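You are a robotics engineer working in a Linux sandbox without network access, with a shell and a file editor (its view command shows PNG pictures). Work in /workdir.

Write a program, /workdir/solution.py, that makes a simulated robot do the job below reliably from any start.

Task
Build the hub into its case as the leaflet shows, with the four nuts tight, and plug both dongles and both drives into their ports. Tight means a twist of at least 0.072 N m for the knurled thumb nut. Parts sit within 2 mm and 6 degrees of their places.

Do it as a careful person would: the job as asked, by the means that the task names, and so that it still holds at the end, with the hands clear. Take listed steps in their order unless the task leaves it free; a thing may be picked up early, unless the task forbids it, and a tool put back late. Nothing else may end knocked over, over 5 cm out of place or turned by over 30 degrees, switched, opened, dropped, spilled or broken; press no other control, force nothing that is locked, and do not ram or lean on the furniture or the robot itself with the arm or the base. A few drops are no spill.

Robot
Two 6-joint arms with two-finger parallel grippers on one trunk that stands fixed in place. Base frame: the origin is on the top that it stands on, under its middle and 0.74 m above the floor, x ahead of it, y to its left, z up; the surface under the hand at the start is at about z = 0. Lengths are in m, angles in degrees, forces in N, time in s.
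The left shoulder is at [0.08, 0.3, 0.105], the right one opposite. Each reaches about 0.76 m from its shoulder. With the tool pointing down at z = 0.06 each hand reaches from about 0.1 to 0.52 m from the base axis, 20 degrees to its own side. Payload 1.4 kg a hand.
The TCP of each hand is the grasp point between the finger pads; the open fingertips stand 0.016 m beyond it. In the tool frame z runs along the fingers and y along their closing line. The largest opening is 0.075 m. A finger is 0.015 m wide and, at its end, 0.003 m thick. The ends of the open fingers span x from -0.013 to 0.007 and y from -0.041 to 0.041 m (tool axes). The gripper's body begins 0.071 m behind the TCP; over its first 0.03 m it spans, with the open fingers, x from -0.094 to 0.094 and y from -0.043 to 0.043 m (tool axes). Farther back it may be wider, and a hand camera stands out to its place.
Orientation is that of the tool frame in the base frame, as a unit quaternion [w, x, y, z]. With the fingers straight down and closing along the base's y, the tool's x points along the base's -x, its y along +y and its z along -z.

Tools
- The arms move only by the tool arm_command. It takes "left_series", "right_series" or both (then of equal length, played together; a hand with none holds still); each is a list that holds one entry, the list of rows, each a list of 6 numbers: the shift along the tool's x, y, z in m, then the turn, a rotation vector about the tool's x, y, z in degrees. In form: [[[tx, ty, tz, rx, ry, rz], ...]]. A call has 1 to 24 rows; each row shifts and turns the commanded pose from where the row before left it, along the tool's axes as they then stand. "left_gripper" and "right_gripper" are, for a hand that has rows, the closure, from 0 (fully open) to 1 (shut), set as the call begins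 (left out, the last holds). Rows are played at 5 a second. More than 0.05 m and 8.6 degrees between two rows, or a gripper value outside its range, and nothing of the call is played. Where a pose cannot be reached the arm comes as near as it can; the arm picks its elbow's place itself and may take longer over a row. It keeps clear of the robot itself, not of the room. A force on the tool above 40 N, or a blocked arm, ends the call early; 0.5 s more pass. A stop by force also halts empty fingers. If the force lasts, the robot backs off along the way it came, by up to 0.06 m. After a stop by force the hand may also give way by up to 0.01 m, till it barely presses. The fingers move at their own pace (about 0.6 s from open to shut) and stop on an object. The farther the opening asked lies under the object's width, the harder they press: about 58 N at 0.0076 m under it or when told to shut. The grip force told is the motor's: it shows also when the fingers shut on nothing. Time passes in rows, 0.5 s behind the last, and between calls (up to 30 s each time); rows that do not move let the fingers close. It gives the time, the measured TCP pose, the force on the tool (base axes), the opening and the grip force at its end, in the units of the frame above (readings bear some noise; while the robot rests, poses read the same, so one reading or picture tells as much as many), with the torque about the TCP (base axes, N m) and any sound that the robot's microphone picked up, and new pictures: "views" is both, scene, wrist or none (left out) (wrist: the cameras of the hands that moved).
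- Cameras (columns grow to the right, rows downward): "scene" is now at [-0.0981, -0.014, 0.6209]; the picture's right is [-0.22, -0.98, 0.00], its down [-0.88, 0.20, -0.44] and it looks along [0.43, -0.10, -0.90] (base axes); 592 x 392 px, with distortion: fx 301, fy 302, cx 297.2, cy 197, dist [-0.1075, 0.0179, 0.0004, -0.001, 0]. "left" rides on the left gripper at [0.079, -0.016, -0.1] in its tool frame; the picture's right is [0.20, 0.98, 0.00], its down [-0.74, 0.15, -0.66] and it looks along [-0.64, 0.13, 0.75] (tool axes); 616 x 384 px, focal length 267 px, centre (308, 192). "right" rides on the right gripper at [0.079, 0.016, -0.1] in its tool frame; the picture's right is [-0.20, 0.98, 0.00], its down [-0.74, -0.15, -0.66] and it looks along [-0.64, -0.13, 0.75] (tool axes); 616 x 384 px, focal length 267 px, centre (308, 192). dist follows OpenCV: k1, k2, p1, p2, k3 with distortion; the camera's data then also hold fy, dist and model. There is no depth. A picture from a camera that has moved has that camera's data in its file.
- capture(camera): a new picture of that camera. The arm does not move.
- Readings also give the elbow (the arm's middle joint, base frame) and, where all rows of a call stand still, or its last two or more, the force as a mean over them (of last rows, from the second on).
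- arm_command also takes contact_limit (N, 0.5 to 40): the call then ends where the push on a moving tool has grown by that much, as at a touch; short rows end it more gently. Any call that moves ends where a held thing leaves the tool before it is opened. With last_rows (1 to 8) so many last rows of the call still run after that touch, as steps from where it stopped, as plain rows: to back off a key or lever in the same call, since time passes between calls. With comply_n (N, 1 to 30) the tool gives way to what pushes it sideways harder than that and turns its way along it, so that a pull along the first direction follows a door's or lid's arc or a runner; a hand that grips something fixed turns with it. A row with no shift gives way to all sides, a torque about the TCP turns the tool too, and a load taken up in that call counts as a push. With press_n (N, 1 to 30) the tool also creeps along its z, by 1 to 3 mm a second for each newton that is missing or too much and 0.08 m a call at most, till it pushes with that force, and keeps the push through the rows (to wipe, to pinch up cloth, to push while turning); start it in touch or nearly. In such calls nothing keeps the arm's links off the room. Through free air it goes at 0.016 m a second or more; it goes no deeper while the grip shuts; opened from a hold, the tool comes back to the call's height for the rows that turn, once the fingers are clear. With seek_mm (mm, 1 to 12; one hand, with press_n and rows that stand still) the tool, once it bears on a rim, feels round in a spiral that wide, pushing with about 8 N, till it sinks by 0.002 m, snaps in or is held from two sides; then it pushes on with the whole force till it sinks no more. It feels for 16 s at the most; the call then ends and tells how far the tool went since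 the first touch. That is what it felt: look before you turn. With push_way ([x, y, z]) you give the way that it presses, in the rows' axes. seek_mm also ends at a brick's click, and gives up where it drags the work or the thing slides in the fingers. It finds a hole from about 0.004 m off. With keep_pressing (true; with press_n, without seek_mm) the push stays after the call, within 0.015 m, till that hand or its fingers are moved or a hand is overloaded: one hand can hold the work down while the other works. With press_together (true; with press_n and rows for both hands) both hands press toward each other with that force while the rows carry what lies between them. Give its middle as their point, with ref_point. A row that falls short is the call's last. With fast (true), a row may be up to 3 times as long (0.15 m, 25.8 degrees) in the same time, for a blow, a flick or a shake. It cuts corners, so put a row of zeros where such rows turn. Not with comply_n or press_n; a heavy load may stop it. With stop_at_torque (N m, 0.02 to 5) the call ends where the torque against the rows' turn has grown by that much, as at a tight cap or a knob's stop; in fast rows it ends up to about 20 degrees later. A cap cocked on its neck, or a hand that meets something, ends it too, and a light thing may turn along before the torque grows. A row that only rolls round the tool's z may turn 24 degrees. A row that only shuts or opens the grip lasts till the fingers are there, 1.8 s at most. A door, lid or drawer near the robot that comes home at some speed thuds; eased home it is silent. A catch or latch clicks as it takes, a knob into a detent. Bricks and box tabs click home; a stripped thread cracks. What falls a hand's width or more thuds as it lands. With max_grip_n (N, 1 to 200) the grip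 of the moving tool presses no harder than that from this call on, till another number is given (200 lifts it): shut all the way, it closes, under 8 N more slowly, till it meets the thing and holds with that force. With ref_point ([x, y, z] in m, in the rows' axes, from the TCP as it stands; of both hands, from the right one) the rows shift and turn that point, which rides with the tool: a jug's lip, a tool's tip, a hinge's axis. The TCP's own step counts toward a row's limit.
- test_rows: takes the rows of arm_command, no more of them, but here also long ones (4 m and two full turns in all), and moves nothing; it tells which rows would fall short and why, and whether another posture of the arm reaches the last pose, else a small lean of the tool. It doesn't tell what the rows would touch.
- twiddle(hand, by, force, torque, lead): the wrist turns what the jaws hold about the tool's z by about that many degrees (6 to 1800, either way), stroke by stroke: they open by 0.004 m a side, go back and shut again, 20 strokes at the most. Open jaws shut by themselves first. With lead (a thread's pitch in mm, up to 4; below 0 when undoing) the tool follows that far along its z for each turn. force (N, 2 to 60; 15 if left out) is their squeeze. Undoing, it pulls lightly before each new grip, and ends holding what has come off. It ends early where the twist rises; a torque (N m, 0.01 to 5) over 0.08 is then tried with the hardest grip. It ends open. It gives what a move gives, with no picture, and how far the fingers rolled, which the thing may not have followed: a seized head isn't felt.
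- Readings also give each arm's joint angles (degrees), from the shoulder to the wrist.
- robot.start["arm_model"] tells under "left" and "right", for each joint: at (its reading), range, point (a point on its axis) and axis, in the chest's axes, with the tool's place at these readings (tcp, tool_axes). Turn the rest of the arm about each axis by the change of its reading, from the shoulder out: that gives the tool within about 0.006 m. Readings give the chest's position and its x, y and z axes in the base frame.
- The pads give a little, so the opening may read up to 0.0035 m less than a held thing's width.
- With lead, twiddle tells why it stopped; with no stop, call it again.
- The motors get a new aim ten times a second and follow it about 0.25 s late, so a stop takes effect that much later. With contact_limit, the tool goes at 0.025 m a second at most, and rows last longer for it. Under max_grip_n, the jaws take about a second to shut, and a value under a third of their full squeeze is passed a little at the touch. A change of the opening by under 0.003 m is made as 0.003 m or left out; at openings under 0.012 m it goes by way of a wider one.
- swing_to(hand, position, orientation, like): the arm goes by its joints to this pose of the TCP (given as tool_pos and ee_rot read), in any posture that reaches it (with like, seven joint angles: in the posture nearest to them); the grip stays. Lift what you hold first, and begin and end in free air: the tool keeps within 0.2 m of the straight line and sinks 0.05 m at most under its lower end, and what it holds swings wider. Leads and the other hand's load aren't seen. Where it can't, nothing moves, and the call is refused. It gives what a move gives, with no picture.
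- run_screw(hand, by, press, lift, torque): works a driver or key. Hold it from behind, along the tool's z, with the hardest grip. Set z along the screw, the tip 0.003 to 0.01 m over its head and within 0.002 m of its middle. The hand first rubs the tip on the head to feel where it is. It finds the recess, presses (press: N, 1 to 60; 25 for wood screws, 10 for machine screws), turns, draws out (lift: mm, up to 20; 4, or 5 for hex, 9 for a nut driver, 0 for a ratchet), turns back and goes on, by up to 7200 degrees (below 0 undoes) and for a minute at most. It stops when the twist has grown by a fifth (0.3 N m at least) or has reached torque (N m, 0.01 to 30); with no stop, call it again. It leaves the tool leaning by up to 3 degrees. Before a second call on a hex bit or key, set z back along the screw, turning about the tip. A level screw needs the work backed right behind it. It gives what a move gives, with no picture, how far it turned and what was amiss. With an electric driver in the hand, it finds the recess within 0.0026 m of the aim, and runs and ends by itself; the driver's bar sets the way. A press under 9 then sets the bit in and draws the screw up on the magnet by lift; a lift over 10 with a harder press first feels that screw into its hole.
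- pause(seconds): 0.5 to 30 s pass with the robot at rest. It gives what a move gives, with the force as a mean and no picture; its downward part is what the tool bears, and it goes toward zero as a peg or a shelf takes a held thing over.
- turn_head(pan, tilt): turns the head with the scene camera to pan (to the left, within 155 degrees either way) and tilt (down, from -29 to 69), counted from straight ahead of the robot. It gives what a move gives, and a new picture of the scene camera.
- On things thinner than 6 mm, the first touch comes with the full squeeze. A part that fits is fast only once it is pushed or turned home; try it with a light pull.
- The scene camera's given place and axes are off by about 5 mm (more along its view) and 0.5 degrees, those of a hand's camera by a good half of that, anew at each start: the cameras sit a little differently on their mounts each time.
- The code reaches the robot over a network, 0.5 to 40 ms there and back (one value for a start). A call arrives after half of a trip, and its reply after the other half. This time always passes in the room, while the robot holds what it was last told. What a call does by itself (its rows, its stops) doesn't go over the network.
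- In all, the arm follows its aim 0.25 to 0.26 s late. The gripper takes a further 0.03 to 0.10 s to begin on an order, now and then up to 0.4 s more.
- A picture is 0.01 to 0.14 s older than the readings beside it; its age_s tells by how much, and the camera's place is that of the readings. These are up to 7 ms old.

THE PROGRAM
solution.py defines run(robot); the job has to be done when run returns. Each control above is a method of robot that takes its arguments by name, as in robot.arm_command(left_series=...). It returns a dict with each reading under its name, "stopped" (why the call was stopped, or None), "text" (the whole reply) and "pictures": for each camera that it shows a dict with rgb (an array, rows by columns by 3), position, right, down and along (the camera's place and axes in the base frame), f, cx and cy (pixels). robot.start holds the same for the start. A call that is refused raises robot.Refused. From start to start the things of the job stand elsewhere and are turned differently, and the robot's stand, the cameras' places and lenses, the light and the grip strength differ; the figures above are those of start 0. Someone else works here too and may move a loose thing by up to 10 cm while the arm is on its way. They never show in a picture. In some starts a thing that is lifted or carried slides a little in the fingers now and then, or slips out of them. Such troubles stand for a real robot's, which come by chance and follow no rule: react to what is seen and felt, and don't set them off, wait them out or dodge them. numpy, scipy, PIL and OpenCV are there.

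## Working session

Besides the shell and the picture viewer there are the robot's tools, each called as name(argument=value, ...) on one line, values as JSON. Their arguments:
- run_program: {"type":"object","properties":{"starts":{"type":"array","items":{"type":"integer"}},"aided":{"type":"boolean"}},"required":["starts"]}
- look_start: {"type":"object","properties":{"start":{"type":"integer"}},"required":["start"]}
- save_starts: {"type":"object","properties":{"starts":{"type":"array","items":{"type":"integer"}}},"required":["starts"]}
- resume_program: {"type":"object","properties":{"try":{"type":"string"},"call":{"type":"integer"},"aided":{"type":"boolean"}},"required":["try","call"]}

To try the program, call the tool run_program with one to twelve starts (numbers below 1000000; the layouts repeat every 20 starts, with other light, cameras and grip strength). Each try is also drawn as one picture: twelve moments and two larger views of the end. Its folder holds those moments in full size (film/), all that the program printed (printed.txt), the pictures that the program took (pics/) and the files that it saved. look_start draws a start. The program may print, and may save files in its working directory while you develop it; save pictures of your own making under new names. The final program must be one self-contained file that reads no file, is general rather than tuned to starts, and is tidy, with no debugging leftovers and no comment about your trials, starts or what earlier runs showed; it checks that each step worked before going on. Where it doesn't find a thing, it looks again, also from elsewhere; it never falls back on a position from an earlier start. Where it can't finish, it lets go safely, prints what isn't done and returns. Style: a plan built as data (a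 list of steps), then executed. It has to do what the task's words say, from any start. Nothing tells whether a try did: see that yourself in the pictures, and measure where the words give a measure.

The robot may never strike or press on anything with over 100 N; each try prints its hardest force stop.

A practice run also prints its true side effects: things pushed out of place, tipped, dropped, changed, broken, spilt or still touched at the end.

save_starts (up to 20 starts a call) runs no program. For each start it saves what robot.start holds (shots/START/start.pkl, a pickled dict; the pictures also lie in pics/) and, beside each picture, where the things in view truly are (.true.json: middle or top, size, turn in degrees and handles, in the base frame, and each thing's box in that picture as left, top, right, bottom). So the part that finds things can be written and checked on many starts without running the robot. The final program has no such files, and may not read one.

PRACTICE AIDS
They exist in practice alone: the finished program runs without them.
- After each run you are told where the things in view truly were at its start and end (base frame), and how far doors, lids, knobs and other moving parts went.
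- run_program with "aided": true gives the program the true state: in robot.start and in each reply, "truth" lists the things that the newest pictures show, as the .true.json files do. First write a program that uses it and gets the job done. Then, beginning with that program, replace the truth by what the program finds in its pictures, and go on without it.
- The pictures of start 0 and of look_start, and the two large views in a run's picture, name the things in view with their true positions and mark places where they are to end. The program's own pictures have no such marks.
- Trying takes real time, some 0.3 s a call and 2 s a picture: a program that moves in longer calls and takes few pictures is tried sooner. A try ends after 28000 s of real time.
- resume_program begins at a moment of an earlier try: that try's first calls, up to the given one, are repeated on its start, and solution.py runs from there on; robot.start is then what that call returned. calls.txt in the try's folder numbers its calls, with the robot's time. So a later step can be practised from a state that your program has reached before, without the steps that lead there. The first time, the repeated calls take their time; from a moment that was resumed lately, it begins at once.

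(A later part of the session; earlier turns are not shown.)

```bash
cd /workdir && cat src/10_solids.py src/20_kit.py src/40_arm.py
```

```text
# ---------------------------------------------------------------- shapes


class Solid:
    """A convex piece of one colour. A piece that is not `sharp` only hides others and takes up room."""

    def __init__(self, points, colour, top=None, bottom=None, sharp=True):
        points = np.asarray(points, float)
        hull = ConvexHull(points)
        planes, face = np.unique(np.round(hull.equations, 6) + 0.0, axis=0, return_inverse=True)
        self.points, self.planes, self.sharp = points[hull.vertices], planes, sharp
        self.colours = np.tile(np.array(colour, float), (len(planes), 1))
        for way, paint in ((1, top), (-1, bottom)):
            if paint is not None:
                self.colours[way * planes[:, 2] > 0.99] = paint
        edges = np.array([(*np.delete(hull.simplices[i], k), face[i], face[j])
                          for i, beside in enumerate(hull.neighbors) for k, j in enumerate(beside) if face[i] < face[j]])
        self.ends, self.sides = points[edges[:, :2]], edges[:, 2:]
        self.painted = np.any(self.colours[self.sides[:, 0]] != self.colours[self.sides[:, 1]], axis=1)

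    def cast(self, origin, rays):
        """Depth at which each ray enters (inf for a miss), and the colour there."""
        height = self.planes[:, :3] @ origin + self.planes[:, 3]
        slope = rays @ self.planes[:, :3].T
        slope[slope == 0] = 1e-12
        depth = -height / slope
        enter = np.where(slope < 0, depth, -np.inf)
        face, near = enter.argmax(1), enter.max(1)
        far = np.where(slope > 0, depth, np.inf).min(1)
        return np.where((near < far) & (near > 0), near, np.inf), self.colours[face]

    def moved(self, pose):
        other = copy.copy(self)
        other.points, other.ends, other.planes = apply(pose, self.points), apply(pose, self.ends), self.planes @ inv(pose)
        return other

    def dotted(self, spacing):
        """Points along all edges."""
        points = np.vstack([np.linspace(a, b, int(np.linalg.norm(b - a) / spacing) + 2) for a, b in self.ends])
        return points[np.unique(np.round(points / spacing * 2), axis=0, return_index=True)[1]]


def prism(outline, low, high, colour, **style):
    return Solid([(x, y, z) for x, y in outline for z in (low, high)], colour, **style)


def box(xs, ys, zs, colour, **style):
    return Solid(list(itertools.product(xs, ys, zs)), colour, **style)


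def soft_box(xs, ys, zs, radius, colour):
    """A box whose edges are rounded off."""
    corners, middle = np.array(list(itertools.product(xs, ys, zs)), float), np.mean([xs, ys, zs], 1)
    return Solid([corner + np.sign(middle - corner) * 0.62 * radius * inset for corner in corners for inset in 1 - np.eye(3)], colour)


def ring(radius, x=0.0, y=0.0, count=24):
    angles = np.arange(count) * 2 * np.pi / count
    return np.c_[x + radius * np.cos(angles), y + radius * np.sin(angles)]


def rounded(half, radius):
    return np.vstack([ring(radius, x, y, 16) for x, y in itertools.product((radius - half, half - radius), repeat=2)])


class Body:
    """Solids that move together, with their pose in the world or, if `held`, in the tool frame."""

    def __init__(self, solids, pose=np.eye(4), held=False):
        self.solids, self.pose, self.held = solids, pose, held


# ---------------------------------------------------------------- the kit

GREEN, WOOD, TABLE, WHITE = (88, 128, 100), (140, 105, 65), (165, 155, 138), (165, 165, 158)
BLACK, AMBER, STEEL, GLASS = (44, 44, 48), (185, 125, 25), (160, 160, 160), (78, 112, 132)
RED, BLUE, BRASS, IVORY = (165, 42, 36), (30, 60, 140), (170, 130, 45), (225, 222, 205)
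QUADRANTS = list(itertools.product(SIGNS, SIGNS))
BOARD = np.array([150.0, 220.0])    # half its size
MAT = 10.2                          # height of its top
CASE = shift(-10, 0, 31.5)          # the middle of the case bottom's top face, in its nest
POSTS = [(23.4 * a, 23.4 * b) for a, b in QUADRANTS]
POST_TIP = 28.5                     # over the case bottom


class Kind:
    """A sort of part: its shape about the point where it is gripped, and how it may be gripped.

    `widths` are its sizes along the axes on which the fingers may close. The fingertips go `depth` under that point,
    and the jaws are told to close to `squeeze` under its width. `rests` are the leans of its z axis at which it stays.
    """

    def __init__(self, name, colour, solids, widths, depth, squeeze, rests=(0,)):
        self.name, self.colour, self.widths, self.depth, self.squeeze = name, colour, widths, depth, squeeze
        self.solids = self.dim = self.shaded = self.lying = solids  # as it looks upright, under the hand, in it, and on its side
        self.points = np.vstack([solid.dotted(5) for solid in solids] + [solid.points for solid in solids])
        self.radius = np.linalg.norm(self.points, axis=1).max()
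        self.rests, self.heights = np.array(rests), -apply(spin(x=rests), self.points)[..., 2].min(1)
        self.is_round, self.flips, self.front = len(rests) > 1, len(rests) == 2, None


def tube(name, length, sections, dark, light, depth, squeeze, rests):
    """A round part with a bore, from sections of (radius, bottom, top)."""
    def solids(side, end):
        return ([prism(ring(radius), low, high, side, top=end, bottom=end) for radius, low, high in sections]
                + [prism(ring(1.5, count=12), -length / 2 - 0.05, length / 2 + 0.05, np.multiply(end, 0.35))])
    kind = Kind(name, light, solids(dark, light), {0: 2 * sections[0][0], 2: length}, depth, squeeze, rests)
    kind.dim, kind.shaded, kind.lying = solids(dark, dark), solids(dark, np.multiply(light, 0.45)), solids(light, dark)
    return kind


def plug(name, length, width, colour):
    """A USB plug along x with a label on its back, gripped 8 mm from its rear end."""
    front = length - 8
    solids = [soft_box((-8, front), (-width / 2, width / 2), (-3.5, 3.5), 1.5, colour),
              box((-4, -0.6), (-2.6, 2.6), (3.45, 3.55), STEEL), box((front, front + 12), (-6, 6), (2.05, 2.25), STEEL),
              box((front, front + 11.9), (-5.9, 5.9), (-2.25, 2.05), STEEL, sharp=False)]
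    kind = Kind(name, colour, solids, {1: width}, 3.5, 9)
    kind.front = front
    return kind


SHORT = tube('short spacer', 8, [(3.75, -4, 4)], (125, 32, 28), RED, 2.0, 2.8, (0, 90))
LONG = tube('long spacer', 12, [(3.75, -6, 6)], (140, 143, 125), IVORY, 0.0, 2.8, (0, 90))
NUT = tube('nut', 9, [(6, -1.5, 4.5), (4, -4.5, -1.5)], (120, 95, 28), BRASS, 2.0, 4, (0, 56.3, 90, 180))
HUB = Kind('hub', AMBER,
           [prism(rounded(27, 2.5), -0.8, 0.8, AMBER), box((-27, -18), (-4, 4), (0.8, 4.8), AMBER, top=STEEL, sharp=False),
            box((-20, 20), (-12, 12), (0.8, 6), AMBER, sharp=False)]
           + [box((11.85 * a - 6.8, 11.85 * a + 6.8), (13 * b, 27 * b), (0.8, 6.5), AMBER, top=STEEL) for a, b in QUADRANTS],
           {0: 54, 1: 54}, 4.5, 4)
COVER = Kind('cover', GLASS, [prism(rounded(29, 3), -1.5, 1.5, GLASS)], {0: 58, 1: 58}, 4.5, 4)
DONGLE = plug('dongle', 20, 14.8, BLACK)
RED_DRIVE = plug('red drive', 44, 15.9, RED)
BLUE_DRIVE = plug('blue drive', 44, 15.9, BLUE)

# The parts for which the board has a stand, and how they lie there.
STANDS = ([(SHORT, shift(-115, y, 19)) for y in (-141, -105, 105, 141)]
          + [(HUB, shift(0, 135, 24.8)), (COVER, shift(0, -135, 25.5))]
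          + [(kind, shift(82 - kind.front, y, 22.5))
             for kind, y in ((DONGLE, 110), (DONGLE, -110), (BLUE_DRIVE, 155), (RED_DRIVE, -155))])


class Part(Body):
    def __init__(self, kind, pose):
        super().__init__(kind.lying if abs(pose[2, 2]) < 0.3 else kind.solids, pose)
        self.kind = kind

    def hold(self, pose):
        self.pose, self.held, self.solids = pose, True, self.kind.shaded


def make_board():
    """The board with its nest, pegs and stands."""
    slab = [(a * (BOARD[0] - inset), b * (BOARD[1] - inset), z) for a, b in QUADRANTS for inset, z in ((2.5, MAT - 0.05), (0, 7), (0, 0))]
    solids = [box((-147.5, 147.5), (-217.4, 217.4), (MAT - 0.05, MAT), GREEN), Solid(slab, WOOD, sharp=False),
              box((-45.8, 25.8), (-35.8, 35.8), (MAT, 25.9), WHITE),
              box((-16.7, 16.7), (118.3, 151.7), (MAT, 24), WHITE), box((-16.7, 16.7), (-151, -119), (MAT, 24), WHITE)]
    for a, b in QUADRANTS:
        solids.append(box((-10 + 18.3 * a, -10 + 35.8 * a), (31.6 * b, 35.8 * b), (25.9, 29.8), WHITE))
        solids.append(box((-10 + 31.6 * a, -10 + 35.8 * a), (18.3 * b, 31.3 * b), (25.9, 29.8), WHITE))
        for x in (-115, -72):
            solids.append(prism(ring(3.3, x, b * (123 + 18 * a), 16), MAT, 15, WHITE))
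    for b in SIGNS:
        solids += [box((x, 80.8), (b * y - 4.9, b * y + 4.9), (MAT, 19), WHITE) for x, y in ((39.2, 155), (63.4, 110))]
    return Body(solids)


def make_case():
    posts = [Solid([(*point, z) for radius, z in ((1.5, 0), (1.5, POST_TIP - 2), (0.5, POST_TIP)) for point in ring(radius, x, y, 12)],
                   (130, 135, 130), sharp=False) for x, y in POSTS]
    return Body([prism(rounded(31, 3), -5.5, 0, BLACK)] + posts, CASE)


# ---------------------------------------------------------------- the arms

FINGER = np.array([[5.51, -0.05, 14.74], [5.84, 2.75, 15.34], [-5.05, 0, 14.92], [-4, 2, 13.5], [7.37, 0.04, 0.27],
                   [6.07, 7.63, -12.47], [-27.69, 0.68, -9.97], [-23.23, 1.76, -9.16], [-17.54, 0, 1.23],
                   [7.09, 2.94, -48.03], [6.24, 23.02, -49.59], [-62.79, 2.95, -49.22], [-62, 10, -50]])
TIP = np.array([0, 0, 15.2])        # the point between the fingertips
OPEN = 75.0
LEEWAY = 1.5                        # kept from the joints' limits
FINGERS = {s: [Solid(FINGER[:9] * (1, s, 1), BLACK), Solid(FINGER[[4, 5, 6, 7, 9, 10, 11, 12]] * (1, s, 1), BLACK),
               box((-60, 9), (-12 * s, 28 * s), (-80, -46), BLACK, sharp=False)] for s in SIGNS}
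FINGER_POINTS = np.vstack([FINGERS[1][0].dotted(2), FINGERS[1][1].dotted(5)])
PALM_POINTS = np.vstack([triple(*grid(np.linspace(-94, 94, 20), np.linspace(-43, 43, 10), -71)),
                         triple(*grid((-94, 104), np.linspace(-43, 43, 6), (-85, -100, -125))),
                         [(x, y, z) for x, y in ring(60, count=12) for z in (-130, -165, -200)]])
BULGES = np.array([(-30, 0, -80, 147), (60, 0, -100, 109), (-60, 0, 20, 147)])     # points on the hand, and the room they need


def fingers(width):
    return [Body(FINGERS[s], shift(y=s * width / 2), held=True) for s in SIGNS]


def hand_points(width):
    """Points on the hand in the tool frame, to check where it has room."""
    finger = FINGER_POINTS + (0, width / 2, 0)
    return np.vstack([finger, finger * (1, -1, 1), PALM_POINTS])


def attitude(yaw, tilt):
    """The tool's turn with level jaws: its camera looks along `yaw`, and its fingers lean that way by `tilt`."""
    return spin(z=yaw) @ spin(y=180 - np.asarray(tilt))


class Chain:
    """An arm's six joints as the robot describes them, in its base frame."""

    def __init__(self, start, side):
        model, chest = start['arm_model'][side], np.array(start['chest position'])
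        self.real = np.flatnonzero(np.any(model['axis'], axis=1))
        self.at, self.range, points, axes = (np.array(model[key], float)[self.real] for key in ('at', 'range', 'point', 'axis'))
        self.points, self.axes = 1000 * (points + chest), unit(axes)
        self.tool = frame(Rotation.from_matrix(np.transpose(model['tool_axes'])).as_matrix(), 1000 * (model['tcp'] + chest))
        self.wrist = self.points[5] + self.axes[5] * ((self.points[4] - self.points[5]) @ self.axes[5])
        self.screws = np.zeros((6, 4, 4))
        self.screws[:, :3, :3] = np.cross(np.eye(3), self.axes[:, None])
        self.screws[:, :3, 3] = np.cross(self.points, self.axes)

    def joint(self, index, change):
        change, screw = np.radians(change)[..., None, None], self.screws[index]
        return np.eye(4) + np.sin(change) * screw + (1 - np.cos(change)) * (screw @ screw)

    def links(self, joints):
        return list(itertools.accumulate((self.joint(k, joints[..., k] - self.at[k]) for k in range(6)), np.matmul))

    def pose(self, joints):
        return self.links(joints)[5] @ self.tool

    def solve(self, poses):
        """The joint angles for tool poses, elbow up. Beyond its reach the elbow's angle runs out of range."""
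        (foot, shoulder, elbow, cuff), (upright, across, _, _, side, roll) = self.points[:4], self.axes
        moved = poses @ inv(self.tool)
        swing = angle_about(upright, self.wrist - foot, apply(moved, self.wrist) - foot)
        moved = self.joint(0, -swing) @ moved
        pointing = moved[..., :3, :3] @ roll
        way = np.sign(across @ np.cross(side, roll))
        wave = way * np.degrees(np.arcsin(np.clip(pointing @ across, -1, 1)) - np.arcsin(roll @ across))
        waved = self.joint(4, wave)[..., :3, :3]
        pitch = angle_about(across, waved @ roll, pointing)
        pitched = self.joint(3, pitch)[..., :3, :3]
        rolled = angle_about(roll, side, np.swapaxes(pitched @ waved, -1, -2) @ moved[..., :3, :3] @ side)
        span = apply(moved, self.wrist) - pitched @ (self.wrist - cuff) - shoulder
        upper, fore = elbow - shoulder, cuff - elbow
        cosine = ((span ** 2).sum(-1) - upper @ upper - fore @ fore) / (2 * np.sqrt((upper @ upper) * (fore @ fore)))
        bend = np.degrees(np.arccos(np.clip(cosine, -1, 1))) - angle_about(across, upper, fore)
        lift = angle_about(across, upper + self.joint(2, bend)[..., :3, :3] @ fore, span)
        return self.at + np.stack([swing, lift, bend - 100 * np.maximum(cosine - 1, 0), pitch - lift - bend, wave, rolled], -1)

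    def torques(self, joints, force):
        """The torques (N m) on the joints from the arm's own weight, and from a force on the fingertips."""
        links = self.links(joints)
        points = np.array([apply(link, point) for link, point in zip(links, self.points)])
        axes = np.array([link[:3, :3] @ axis for link, axis in zip(links, self.axes)])
        centres = np.vstack([(points[:4] + points[1:5]) / 2, points[5], apply(links[5] @ self.tool, (10, 0, -95))])
        carried = np.triu(np.tile((0, 1.5, 1.0, 0.47, 0.4, 0.75), (6, 1)))
        levers = np.array([carried @ centres - carried.sum(1)[:, None] * points, apply(links[5] @ self.tool, TIP) - points])
        return (np.cross(levers, np.array([-9.81 * UP, force])[:, None]) * axes).sum(-1) / 1000


class Arm:
    """An arm whose true pose is kept from its readings and from errors that are learnt from its pictures."""

    # The errors: pose of the foot, joint offsets, sag for each N m, pose of the tool, and passing joint errors.
    FOOT, OFFSET, SAG, TOOL, PASSING = slice(0, 6), slice(6, 12), slice(12, 18), slice(18, 24), slice(24, 30)
    USUAL = np.r_[0, 0, 0, 0, -0.8, 0, np.zeros(6), 0, 0.05, 0, 0.45, 0.6, 0, np.zeros(12)]
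    SPREAD = np.r_[12, 12, 6, 0.6, 0.6, 1, 1, 1.2, 1, 3, 2.5, 4, 0, 0.05, 0.08, 0.15, 0.2, 0,
                   0.7, 0.7, 0.7, 0.2, 0.2, 0.2, 0.06, 0.03, 0.03, 0.05, 0.05, 0.05]
    PLAY = np.array([0.12, 0, 0, 0, 0.05, 0.04])
    GIVE = np.degrees(1 / np.array([80, 80, 80, 10, 10, 10]))   # of each joint's motor, for each N m
    PICTURE_NOISE = np.diag([0.15, 0.15, 0.15, 0.05, 0.05, 0.05]) ** 2

    def __init__(self, robot, side, base):
        self.robot, self.side, self.base = robot, side, base
        self.sign = 1 if side == 'left' else -1
        self.chain = Chain(robot.start, side)
        self.errors, self.doubt = self.USUAL.copy(), np.diag(self.SPREAD ** 2)
        self.joints, self.slack, self.load, self.parked, self.heard = self.chain.at, np.zeros(6), None, False, ''
        self.take(robot.start)
        self.restart()
        self.mount = inv(self.read) @ View(robot.start['pictures'][side]).given

    def take(self, reply):
        w, x, y, z = reply[f'{self.side}_ee_rot']
        self.read = frame(Rotation.from_quat([x, y, z, w]).as_matrix(), 1000 * np.array(reply[f'{self.side}_tool_pos']))
        self.width, self.squeeze = 1000 * reply[f'{self.side}_grip_width'], reply[f'{self.side}_finger_force']
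        self.force, self.torque = (self.base[:3, :3] @ reply[f'{self.side}_wrist_{name}'] for name in ('force', 'torque'))
        joints = self.chain.solve(self.read)
        change, self.joints = joints - self.joints, joints
        self.slack = np.clip(self.slack - change, -self.PLAY, self.PLAY)
        kept = np.ones(len(self.errors))
        kept[self.PASSING] = np.exp(-np.abs(change) / 0.5)
        self.errors = self.errors * kept
        self.doubt = self.doubt * np.outer(kept, kept) + np.diag((1 - kept ** 2) * self.SPREAD ** 2)
        return reply

    def torques(self, joints):
        return self.chain.torques(joints, -self.push @ self.base[:3, :3])

    def misreading(self, joints, errors):
        """The true pose is the first of these poses, times the read one, times the second."""
        bent = joints + self.slack + errors[..., self.OFFSET] + errors[..., self.PASSING] + errors[..., self.SAG] * self.torques(joints).sum(0)
        foot = frame(pos=self.chain.points[0])
        return (self.base @ foot @ twist(errors[..., self.FOOT]) @ inv(foot),
                inv(self.chain.pose(joints)) @ self.chain.pose(bent) @ twist(errors[..., self.TOOL]))

    @property
    def pose(self):
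        before, after = self.misreading(self.joints, self.errors)
        return before @ self.read @ after

    @property
    def foot(self):
        return apply(self.base, self.chain.points[0])

    def command_for(self, pose):
        """What to ask of the robot so that the tool comes to this pose and exerts its `push` there."""
        joints = self.joints_for(pose)
        for _ in range(2):
            before, after = self.misreading(joints, self.errors)
            reading = inv(before) @ pose @ inv(after)
            joints = self.chain.solve(reading)
        return self.chain.pose(joints - self.GIVE * self.torques(joints)[1])

    def joints_for(self, poses):
        before, _ = self.misreading(self.joints, self.errors)
        bent = self.errors[self.OFFSET] + self.errors[self.SAG] * self.torques(self.joints).sum(0)
        return self.chain.solve(inv(before) @ poses @ inv(twist(self.errors[self.TOOL]))) - bent

    def between(self, goal, shares):
        """Poses on the way to the goal: the fingertips go round the arm's foot, and the hand turns as the joints would turn it."""
        ends = np.array([self.pose, goal])
        first, last = self.joints_for(ends)
        turned = self.chain.pose(first + np.outer(shares, last - first))
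        fixes = twist_of(inv(self.base @ turned[[0, -1]]) @ ends)
        turned = self.base @ turned @ twist(fixes[0] + np.outer(shares, fixes[1] - fixes[0]))
        tips = apply(ends, TIP) - self.foot
        first, last = np.c_[heading(tips), np.linalg.norm(tips[:, :2], axis=1), tips[:, 2]]
        angles, radii, heights = (first + np.outer(shares, last - first)).T
        return frame(turned[:, :3, :3], self.foot + (spin(z=angles) @ shift(radii, 0, heights))[:, :3, 3]) @ frame(pos=-TIP)

    def eased(self, poses):
        """The poses, leant outward about the fingertips as far as the arm needs to reach them."""
        poses, tips = poses.copy(), apply(poses, TIP)
        step = frame(turn(1.5 * unit(np.cross(tips - self.foot, UP))), tips) @ frame(pos=-tips)
        for _ in range(40):
            short = self.leeway(poses)[:, 2:4].min(1) < LEEWAY
            if not short.any():
                break
            poses[short] = step[short] @ poses[short]
        return poses

    def leeway(self, poses):
        """How far each joint stays from its limits at these poses and, last, the hand from its own shoulder and the other one."""
        joints = self.joints_for(poses)
        limits = np.minimum(joints - self.chain.range[:, 0] - (0, 0, 12, 0, 8, 0), self.chain.range[:, 1] - joints - (0, 0, 15, 0, 8, 0))
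        away = apply(poses, BULGES[:, :3]) - self.foot
        away[..., 2] = np.maximum(away[..., 2] - 36, 0)
        apart = (apply(poses, np.outer((0, -130, -260), UP)) - apply(self.base, self.chain.points[0] * (1, -1, 1)))[..., :2]
        return np.c_[limits, (np.linalg.norm(away, axis=-1) - BULGES[:, 3]).min(-1) / 2, (np.linalg.norm(apart, axis=-1).min(-1) - 200) / 2]

    def camera_spread(self):
        """How far the camera may be off (the root of its covariance), and how the errors go with that."""
        before, after = self.misreading(self.joints, self.errors + 0.01 * np.eye(len(self.errors)))
        slopes = twist_of(inv(self.pose @ self.mount) @ before @ self.read @ after @ self.mount) / 0.01
        spread = np.linalg.cholesky(slopes.T @ self.doubt @ slopes + self.PICTURE_NOISE)
        return spread, self.doubt @ slopes @ np.linalg.inv(spread).T

    def learn(self, fit):
        """Takes in a fit in which this arm's view was the first free thing."""
        gain = self.camera_spread()[1]
        self.errors = self.errors + gain @ fit.values[:6]
        self.doubt = self.doubt - gain @ (np.eye(6) - fit.covariance[:6, :6]) @ gain.T

    def unsettle(self, distance, strained=False):
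        """Allows for the board having slid that far, and for the arm being bent by a push."""
        self.doubt[self.FOOT, self.FOOT] += np.diag([distance, distance, 0, 0, 0, distance / 5]) ** 2
        self.doubt[self.PASSING, self.PASSING] += strained * np.diag([0.15, 0.15, 0.15, 0.4, 0.4, 0.4]) ** 2

    def capture(self):
        return View(self.robot.capture(camera=self.side)['pictures'][self.side], self.pose @ self.mount, self.mount)

    def find_mount(self):
        """Finds where the camera sits on the hand from the outlines of the fingers at three openings."""
        backdrop = Body([box((-900, 100), (-900, 900), (60, 61), TABLE, sharp=False)])
        spread = (2, 2, 4, 0.2, 0.2, 0.2)
        for width, reaches in ((OPEN, (14, 9, 5, 3, 2)), (12, (4, 3, 2)), (40, (3, 2))):
            self.grip(width)
            view, pair = self.capture(), [Body(finger.solids, finger.pose) for finger in fingers(self.width)]
            view.pose = self.mount
            fit = Fit(view, pair + [backdrop], pair, {view: spread}, reaches, gap=2)
            self.mount, spread = view.pose, fit.roots[0] @ np.linalg.cholesky(fit.covariance)

    def play(self, rows, width=None):
        request = {f'{self.side}_series': [(np.array(rows) * (0.001, 0.001, 0.001, 1, 1, 1)).tolist()]}
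        if width is not None:
            request[f'{self.side}_gripper'] = float(np.clip(1 - width / OPEN, 0, 1))
        reply = self.take(self.robot.arm_command(**request))
        self.heard += str(reply.get('heard', ''))
        for row in rows:
            self.command = self.command @ twist(row)
        cut_short = reply['stopped'] or any('reach' in key or 'would meet' in key for key in reply)
        if cut_short:
            self.restart()
        if self.has_lost_load:
            raise Trouble(f'the {self.load.kind.name} has slipped out of the fingers')
        if cut_short:
            raise Trouble(f'the {self.side} arm did not get through')

    @property
    def has_lost_load(self):
        return self.load is not None and self.squeeze < 4

    def restart(self):
        """Counts further moves from where the hand is."""
        self.command, self.trim, self.push = self.read, np.zeros(3), np.zeros(3)

    def follow(self, poses, pace=25.0, width=None):
        """Moves through the poses, by `pace` in a row at most and in the steps of 0.1 mm that the robot takes."""
        rows, command = [], self.command
        for pose in poses:
            wanted = self.command_for(frame(pos=self.trim) @ pose)
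            change = twist_of(inv(command) @ wanted)
            for left in range(int(max(np.linalg.norm(change[:3]) / pace, np.linalg.norm(change[3:]) / 8)) + 1, 0, -1):
                rows.append(np.round(twist_of(inv(command) @ wanted) / left, 1))
                command = command @ twist(rows[-1])
        for first in range(0, len(rows), 24):
            self.play(rows[first:first + 24], width)

    def miss(self, goal):
        """How far the fingertips are from where the goal puts them."""
        return apply(goal, TIP) - apply(self.pose, TIP)

    def approach(self, goal, back, across=0.45, tries=4):
        """Comes to the goal from `back` till it ends in line with it: coming the same way, the joints lag the same."""
        way = unit(back)
        for gain in (0.9, 0.7, 0.5, 0.5, 0.5)[:tries]:
            self.follow([frame(pos=back) @ goal] * 2 + [goal] * 2, pace=2.5)
            miss = self.miss(goal)
            along = miss @ way
            if np.linalg.norm(miss - along * way) < across and abs(along) < 2:
                return
            self.trim = self.trim + gain * (miss - np.clip(along, -0.8, 0.8) * way)

    def settle(self, goal, within=0.7):
        """Goes to a pose nearby and shakes the friction out of the joints, so that the hand does not jump later."""
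        for _ in range(3):
            self.follow([goal, *shift(z=[2.6, -2.2, 1.8, -1.4, 1, -0.6, 0.3, 0]) @ goal], pace=5)
            miss = self.miss(goal)
            self.trim = self.trim + 0.8 * miss
            if np.linalg.norm(miss) < within:
                return

    def press(self, goal, force):
        """Makes for the goal, and pushes with the force (N, world axes) besides."""
        self.push = force
        self.follow([goal] * 2, pace=2.5)

    def relax(self):
        self.press(self.pose, np.zeros(3))

    def grip(self, width):
        self.play([np.zeros(6)], width)
```

```bash
cd /workdir && cat src/50_bench.py src/65_find.py
```

```text
# ---------------------------------------------------------------- the bench


class Terrain:
    """The height of what stands on the bench, on a 1 mm grid, with everything widened by a margin."""

    CORNER, SIZE = np.array([-450, -650]), np.array([800, 1300])

    def __init__(self, bodies, margin):
        self.heights = np.zeros(self.SIZE[::-1], np.float32)
        pieces = [apply(body.pose, solid.points) for body in bodies for solid in body.solids]
        for points in sorted(pieces, key=lambda points: points[:, 2].max()):
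            outline = cv2.convexHull(np.round(8 * (points[:, :2] - self.CORNER)).astype(np.int32))
            cv2.fillConvexPoly(self.heights, outline, points[:, 2].max(), shift=3)
            cv2.polylines(self.heights, [outline], True, points[:, 2].max(), round(2 * margin), shift=3)
        leaflet = 1.37 * (np.arange(self.SIZE[0]) + self.CORNER[0] - BOARD[0] - 15 + margin)
        np.maximum(self.heights, leaflet.astype(np.float32), out=self.heights)

    def room(self, poses, points):
        """For each pose, how high the lowest of the points stays above what is under it."""
        if len(poses) > 200:
            return np.concatenate([self.room(some, points) for some in np.array_split(poses, len(poses) // 100)])
        placed = apply(poses, points)
        cells = np.clip(placed[..., :2] - self.CORNER + 0.5, 0, self.SIZE - 1).astype(int)
        return (placed[..., 2] - self.heights[cells[..., 1], cells[..., 0]]).min(-1)


def ground_at(point):
    return np.where(np.all(np.abs(point[..., :2]) < BOARD, axis=-1), MAT, 0.0)


class Bench:
    """What is known of the board, the parts and the arms; it looks, and moves the arms through free air."""

    def __init__(self, robot):
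        self.robot = robot
        self.table = Body([box((-2000, 2000), (-2000, 2000), (-9, 0), TABLE, sharp=False)])
        self.board, self.case = make_board(), make_case()
        self.loose = [Part(kind, pose) for kind, pose in STANDS]
        self.attempted, self.failed = None, []      # the tool's latest goal, and those at which something went wrong
        self.dice = np.random.default_rng(1)
        base = self.find_base(robot.start['pictures']['scene'])
        self.arms = [Arm(robot, side, base) for side in ('left', 'right')]
        self.plates = Body([box((15, 106), (195 * b, 410 * b), (0, 4), BLACK, sharp=False) for b in SIGNS], base)

    def find_base(self, picture):
        """Where the robot stands in the world frame, from the green mat in the scene camera's picture."""
        view = View(picture)
        tones = tone(cv2.GaussianBlur(view.rgb, (0, 0), 1))
        count, labels, stats, _ = cv2.connectedComponentsWithStats(np.uint8((tones[..., 1] < -0.15) & (tones[..., 2] < -0.05)))
        if count < 2:
            raise Trouble('the board is not in view')
        pixels = np.argwhere(labels == 1 + stats[1:, cv2.CC_STAT_AREA].argmax())[:, ::-1]
        middle, sides, angle = cv2.minAreaRect(view.on_level(pixels, MAT)[:, :2].astype(np.float32))
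        board = shift(*middle) @ spin(z=(angle + 45) % 90 - 45)
        view.pose = inv(board) @ view.given
        fit = Fit(view, [self.table, self.board, self.case], [self.board, self.case], {view: (5, 5, 8, 0.4, 0.4, 1)}, (6, 4, 3, 2), gap=1)
        if fit.share < 0.25:
            raise Trouble('the board is not in view')
        base = view.pose @ inv(view.given)
        level = spin(z=heading(base[:3, 0]))
        return frame(level[:3, :3], -apply(level, inv(base)[:3, 3]) * (1, 1, 0))

    def other(self, arm):
        return self.arms[arm is self.arms[0]]

    def bodies(self, arm):
        return [self.table, self.plates, self.board, self.case] + self.loose + fingers(arm.width) + [arm.load] * bool(arm.load)

    def terrain(self, margin, without=None, mast=58):
        """The kit, the robot's mast, and room for whatever lies on the table further out."""
        mast = Body([prism(ring(mast, count=12), 0, 900, BLACK)], self.arms[0].base)
        aside = Body([box((-200, 300), (b * near, b * 700), (0, height), TABLE) for b in SIGNS for near, height in ((295, 65), (460, 145))])
        return Terrain([self.plates, self.board, self.case, mast, aside] + [part for part in self.loose if part is not without], margin)

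    def look(self, arm, strained=False):
        """Takes a picture with the hand's camera, and corrects by it where the case is and, unless it is strained, the arm."""
        view = arm.capture()
        view.bodies = self.bodies(arm)
        marks = [self.board, self.case] + [part for part in self.loose if part.kind not in (NUT, LONG, HUB)]
        for slid in (1.5 * strained, 6, 25):
            before = arm.doubt.copy()
            arm.unsettle(slid, strained)
            spread = arm.camera_spread()[0]
            sharp = np.linalg.norm(spread.T * (1, 1, 1, 3, 3, 3)) < 2.5
            self.case.pose = CASE
            fit = Fit(view, view.bodies, marks, {view: spread, self.case: (0.4, 0.4, 0, 0, 0, 0.7)}, search=() if sharp else (4, 2, 1))
            view.placed = fit.share > 0.4
            if view.placed and not strained:
                arm.learn(fit)
                break
            arm.doubt = before
            if view.placed:
                break
            fit.undo()
            if len(fit.good) < 250:
                break
        return view

    def travel(self, arm, goal, width=None):
        """Takes the hand up, over all that is in its way, and down to the goal. The other hand makes way."""
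        if not self.other(arm).parked:
            self.park(self.other(arm))
        arm.parked, self.attempted = False, goal
        self.fly(arm, goal, width)

    def park(self, arm):
        self.fly(arm, frame(pos=arm.foot * (1, 1, 0)) @ spin(z=40 * arm.sign) @ shift(250, 0, 190) @ attitude(0, 25))
        arm.parked = True

    def route(self, arm, goal, points):
        """Poses that lead over all that is in the way; if the mast is, they swing out from it."""
        terrain = self.terrain(8, mast=46)
        count = int(max(np.linalg.norm(arm.miss(goal)) / 20, np.abs(arm.joints_for(goal) - arm.joints).max() / 6)) + 2
        for detour in (0, 3, 6):
            swing = np.pad(np.full(count, 20.0 * detour), detour, 'linear_ramp')
            poses = shift(x=swing) @ arm.between(goal, np.pad(np.linspace(0, 1, count), detour, 'edge'))
            for _ in range(2):
                heights = apply(poses, TIP)[:, 2]
                wanted = heights + np.maximum(0, 8 - terrain.room(poses, points))
                wanted = np.max([wanted, np.r_[wanted[1:], 0], np.r_[0, wanted[:-1]]], 0)
                wanted = np.minimum(np.maximum.accumulate(wanted), np.maximum.accumulate(wanted[::-1])[::-1])
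                if wanted.max() > 250:
                    break
                poses = arm.eased(shift(z=wanted - heights) @ poses)
            else:
                return [poses[0], *poses, poses[-1], goal]
        raise Trouble('there is no way for the hand')

    def fly(self, arm, goal, width=None):
        points = hand_points(max(arm.width, width or 0))
        if arm.load:
            points = np.vstack([points, apply(arm.load.pose, arm.load.kind.points)])
        poses = np.array(self.route(arm, goal, points))
        try:
            arm.follow(poses, width=width)
        except Trouble:
            if not arm.has_lost_load:
                arm.follow(poses[np.linalg.norm(arm.miss(poses), axis=1).argmin()::-1][1:5])
            raise
        off = twist_of(inv(arm.read) @ arm.command)
        if np.linalg.norm(off[:3]) > 5 or np.linalg.norm(off[3:]) > 1.2:
            arm.restart()

    def viewpoints(self, arm, spots, lowest):
        """Poses over the bench that the arm can take, how well each shows each of the spots, and from what direction."""
        low, high = np.maximum(spots[:, :2].min(0) - 120, (-230, -300)), np.minimum(spots[:, :2].max(0) + 120, (170, 300))
        x, y, z, yaw, tilt, roll = self.dice.uniform((*low, lowest, -180, -40, -20), (*high, 135, 180, 30, 20), (4000, 6)).T
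        poses = shift(x, y, z) @ attitude(yaw, tilt) @ spin(x=roll) @ frame(pos=-TIP)
        poses = poses[arm.leeway(poses).min(1) > 6]
        poses = poses[self.terrain(25).room(poses, hand_points(0)[::5]) > 25]
        cameras = poses @ arm.mount
        seen, lines = apply(inv(cameras), spots), unit(cameras[:, None, :3, 3] - spots)
        across, down = np.moveaxis(seen[..., :2] / np.maximum(seen[..., 2:], 1), -1, 0)
        free = (np.abs(across) < 1.05) & (np.abs(down) < 0.65) & (np.abs(across) > 0.8 * down + 0.25)
        nearness = np.interp(np.linalg.norm(seen, axis=-1), (110, 240, 380), (1.4, 0.7, 0))
        return poses, free * np.clip((lines[..., 2] - 0.45) / 0.3, 0, 1) * nearness, lines

    def tour(self, spots, interest, count, lowest=35):
        """Views from one place after another, each of which shows much of the spots, and from a new side."""
        options = {arm: self.viewpoints(arm, spots, lowest) for arm in self.arms}
        for _ in range(count):
            gains = {arm: worth @ interest * (0.6 if arm.parked else 1) for arm, (_, worth, _) in options.items()}
            arm = max(gains, key=lambda arm: gains[arm].max(initial=-1))
            pose, shown, line = (field[gains[arm].argmax()].copy() for field in options[arm])
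            for _, worth, lines in options.values():
                worth *= 1 - np.minimum(shown / 0.6, 1) * (0.75 + 0.24 * np.exp(4 * ((lines * line).sum(-1) - 1)))
            with contextlib.suppress(Trouble):
                self.travel(arm, pose, width=0)
                yield self.look(arm)

    def get_bearings(self, arm):
        """Learns the arm's errors from the board's middle, seen from several sides."""
        arm.find_mount()
        poses, worth, _ = self.viewpoints(arm, triple(*grid(np.linspace(-60, 60, 4), np.linspace(-140, 140, 7), 20)), 105)
        worth, joints, placed = worth.mean(1), arm.joints_for(poses), 0
        for _ in range(7):
            best = worth.argmax()
            self.travel(arm, poses[best], width=0)
            placed += self.look(arm).placed
            if placed == 4:
                return
            worth *= np.clip(np.linalg.norm((joints - joints[best]) / (40, 60, 60, 40, 40, 120), axis=1), 0, 1)
        raise Trouble(f'the {arm.side} hand does not find the board')


# ---------------------------------------------------------------- finding parts

AREA = np.array([(-260, -290), (165, 290)])     # where parts may lie


def along_axes(pose, spread):
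    """Deviations along and about the axes in which the pose is given, for a Fit of the thing that has this pose."""
    spread = spread if np.ndim(spread) == 2 else np.diag(spread)
    return np.kron(np.eye(2), pose[:3, :3].T) @ spread[:, spread.any(0)]


def oddness(change):
    """How clearly (0 to 1) a change of tone is more than grain or shadow."""
    scaled = change / (0.08, 0.06, 0.08)
    scaled[..., 0] = np.maximum(scaled[..., 0], -0.3 * scaled[..., 0])
    return np.clip(np.linalg.norm(scaled, axis=-1) - 1, 0, 1)


class Ground:
    """How a picture differs from the bare mat and table, where the known bodies leave these in view."""

    def __init__(self, view):
        self.view, self.bodies = view, view.bodies + [Body([box((-94, 10), (-50, 50), (-100, -58), BLACK)], held=True)]
        pixels = np.indices(view.size, dtype=float).T
        colours = view.cast(self.bodies, pixels[::2, ::2].reshape(-1, 2))[1].reshape(pixels[::2, ::2].shape[:2] + (3,))
        places, tones = view.on_level(pixels, 0)[..., :2], tone(view.rgb)
        within = np.all((places > AREA[0]) & (places < AREA[1]), axis=-1)
        self.bare, self.change, self.open = np.zeros_like(tones), np.zeros_like(tones), np.zeros(within.shape, np.float32)
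        for colour in (GREEN, TABLE):
            mask = cv2.resize(np.uint8(np.all(colours == colour, axis=-1)), tuple(view.size), interpolation=cv2.INTER_NEAREST)
            mask = within & (cv2.erode(mask, np.ones((3, 3))) > 0)
            if mask.sum() > 500:
                self.bare[mask], self.change[mask], self.open[mask] = tone(colour), tones[mask] - np.median(tones[mask], axis=0), 1
        # Shade is the median brightness nearby; covered pixels vote for black and white in turn, which cancels out.
        votes = np.where(self.open, np.clip(128 + 80 * self.change[..., 0], 0, 255), pixels.sum(-1) % 2 * 255)
        self.change[..., 0] -= self.open * (cv2.medianBlur(np.uint8(votes), 41) - 128.0) / 80

    def shows(self, colour, bare, change):
        return 2 / (2 + (bare + change - tone(colour)) ** 2 @ TONE_TRUST) * oddness(change)

    def suspects(self, kind):
        """Places with a patch of this kind's colour and about its size, the clearest first."""
        patches = np.uint8(self.shows(kind.colour, self.bare, self.change) > 0.5)
        _, labels, _, middles = cv2.connectedComponentsWithStats(cv2.dilate(patches, np.ones((3, 3))))
        places = self.view.on_level(middles, ground_at(self.view.on_level(middles, MAT))[:, None] + kind.heights[0])
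        areas = np.bincount(labels.ravel(), patches.ravel()) * self.pixel_area(places)
        return [places[k] for k in np.argsort(-areas) if 0.2 < areas[k] / kind.radius ** 2 < 4]

    def pixel_area(self, places):
        seen = apply(inv(self.view.pose), places)
        return seen[..., 2] ** 3 / np.linalg.norm(seen, axis=-1) / self.view.focal.prod()

    def likeness(self, part, offsets):
        """For each offset of the part, the area (mm2) over which the picture shows it, less that which speaks against it."""
        view, kind = self.view, part.kind
        middles = view.pixels(apply(inv(view.pose), part.pose[:3, 3] + np.vstack([np.zeros(3), offsets])))
        area = self.pixel_area(part.pose[:3, 3])
        step = (kind.radius + 4) / 14 / np.sqrt(area)
        pixels = middles[0] + step * np.transpose(grid(*[np.arange(-16, 17)] * 2))
        _, colours, owners = view.cast([part] + self.bodies, pixels)
        spots, covered = pixels + (middles[1:] - middles[0])[:, None], owners == 0
        bare, change = view.sample(spots, self.bare), view.sample(spots, self.change)
        shown = self.shows(np.where(covered[:, None], colours, kind.colour), bare, change)
        missing = oddness(tone(colours) - bare) * (1 - oddness(change))
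        gains = np.where(covered, shown - missing, -shown * (shown > 0.5))
        return (gains * (view.sample(spots, self.open) == 1) * view.inside(spots)).sum(1) * step ** 2 * area


def locate(view, part, spread, looks=None):
    """Corrects where a part lies, within deviations along and about the world's axes, in the best of its looks; gives the fit."""
    spread = np.multiply(spread, (1, 1, 1, 1, 1, not (part.kind.is_round and abs(part.pose[2, 2]) > 0.9)))
    bodies, usual, fits = view.bodies + [part] * (part not in view.bodies), part.solids, []
    for part.solids in [usual] + [solids for solids in looks or [] if solids is not usual]:
        fits.append(Fit(view, bodies, [part], {part: along_axes(part.pose, spread)}, search=(2, 1), spacing=1.5))
        fits[-1].undo()
    fit, part.solids = max(fits, key=lambda fit: fit.share), usual
    fit.put(fit.values * (fit.share >= 0.4))
    return fit


def identify(views, kind, place):
    """The part of this kind that rests near the place as the views show it, if there is one."""
    grounds, found = [Ground(view) for view in views], []
    offsets = triple(*grid(*[np.linspace(-1, 1, 13) * max(6, kind.radius / 2)] * 2), 0)
    for rest, height in zip(kind.rests, kind.heights):
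        trials = []
        for yaw in [0] if kind.is_round and rest % 180 == 0 else YAWS[:12] if kind.flips else YAWS:
            part = Part(kind, shift(*place[:2], ground_at(place) + height) @ spin(z=yaw) @ spin(x=rest))
            scores = np.mean([ground.likeness(part, offsets) for ground in grounds], 0) / kind.radius ** 2
            part.pose = frame(pos=offsets[scores.argmax()]) @ part.pose
            share = np.mean([locate(view, part, (1, 1, 0, 0, 0, 5)).share for view in views]) if scores.max() > -0.3 else 0
            trials.append((scores.max(), share, part))
        found.append(max(trials, key=lambda trial: 0.3 * trial[0] + trial[1]))
    say('   identify', kind.name, place, *[f'| {lean_of(p.pose):.0f} {a:.2f} {b:.2f} {p.pose[:2, 3]} {heading(p.pose[:3, 0]):.0f}' for a, b, p in found])
    score, share, part = max(found, key=lambda trial: 0.3 * trial[0] + trial[1])
    return part if 0.3 * score + share > 0.55 else None


class Finder(Bench):
    """Keeps track of the loose parts, and looks for those that are missing."""

    def __init__(self, robot):
        super().__init__(robot)
        self.missing = [(kind, None) for kind in 4 * (LONG, NUT)]   # with the place where each was last known to be

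    def lose(self, part, place):
        self.loose = [other for other in self.loose if other is not part]
        self.missing.append((part.kind, place))

    def search(self):
        """Looks over the bench till all missing parts are found, first where they were last."""
        spots = triple(*grid(*(np.arange(low, high, 20) for low, high in (AREA + ((40, 20), (0, 0))).T)), MAT)
        interest = 1 + sum(30 * np.exp(-(np.linalg.norm(spots - place, axis=1) / 90) ** 2) for _, place in self.missing if place is not None)
        checked = []
        for view in self.tour(spots, interest * np.ones(len(spots)), 22 if self.missing else 0, lowest=75):
            ground = Ground(view)
            for kind in dict(self.missing):
                for place in ground.suspects(kind):
                    known = [part.pose[:3, 3] for part in self.loose if part.kind is kind] + checked
                    near = np.linalg.norm(place - view.pose[:3, 3]) < 320
                    if near and kind in dict(self.missing) and all(np.linalg.norm(place - other) > 9 for other in known):
                        checked.append(place)
                        self.inspect(kind, place)
            if not self.missing:
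                return

    def inspect(self, kind, place):
        """Takes a close look from three sides at what may be a missing part."""
        part = identify(list(self.tour(place[None], np.ones(1), 3)), kind, place)
        if part and all(np.linalg.norm((part.pose - other.pose)[:3, 3]) > 6 for other in self.loose):
            self.loose.append(part)
            del self.missing[[missed for missed, _ in self.missing].index(kind)]

    def find(self, kind):
        """The loose parts of this kind, those that stand upright first."""
        if not any(part.kind is kind for part in self.loose):
            self.search()
        parts = [part for part in self.loose if part.kind is kind]
        if not parts:
            raise Trouble(f'the {kind.name} is not to be found')
        return sorted(parts, key=lambda part: tumbles(part.pose))
```

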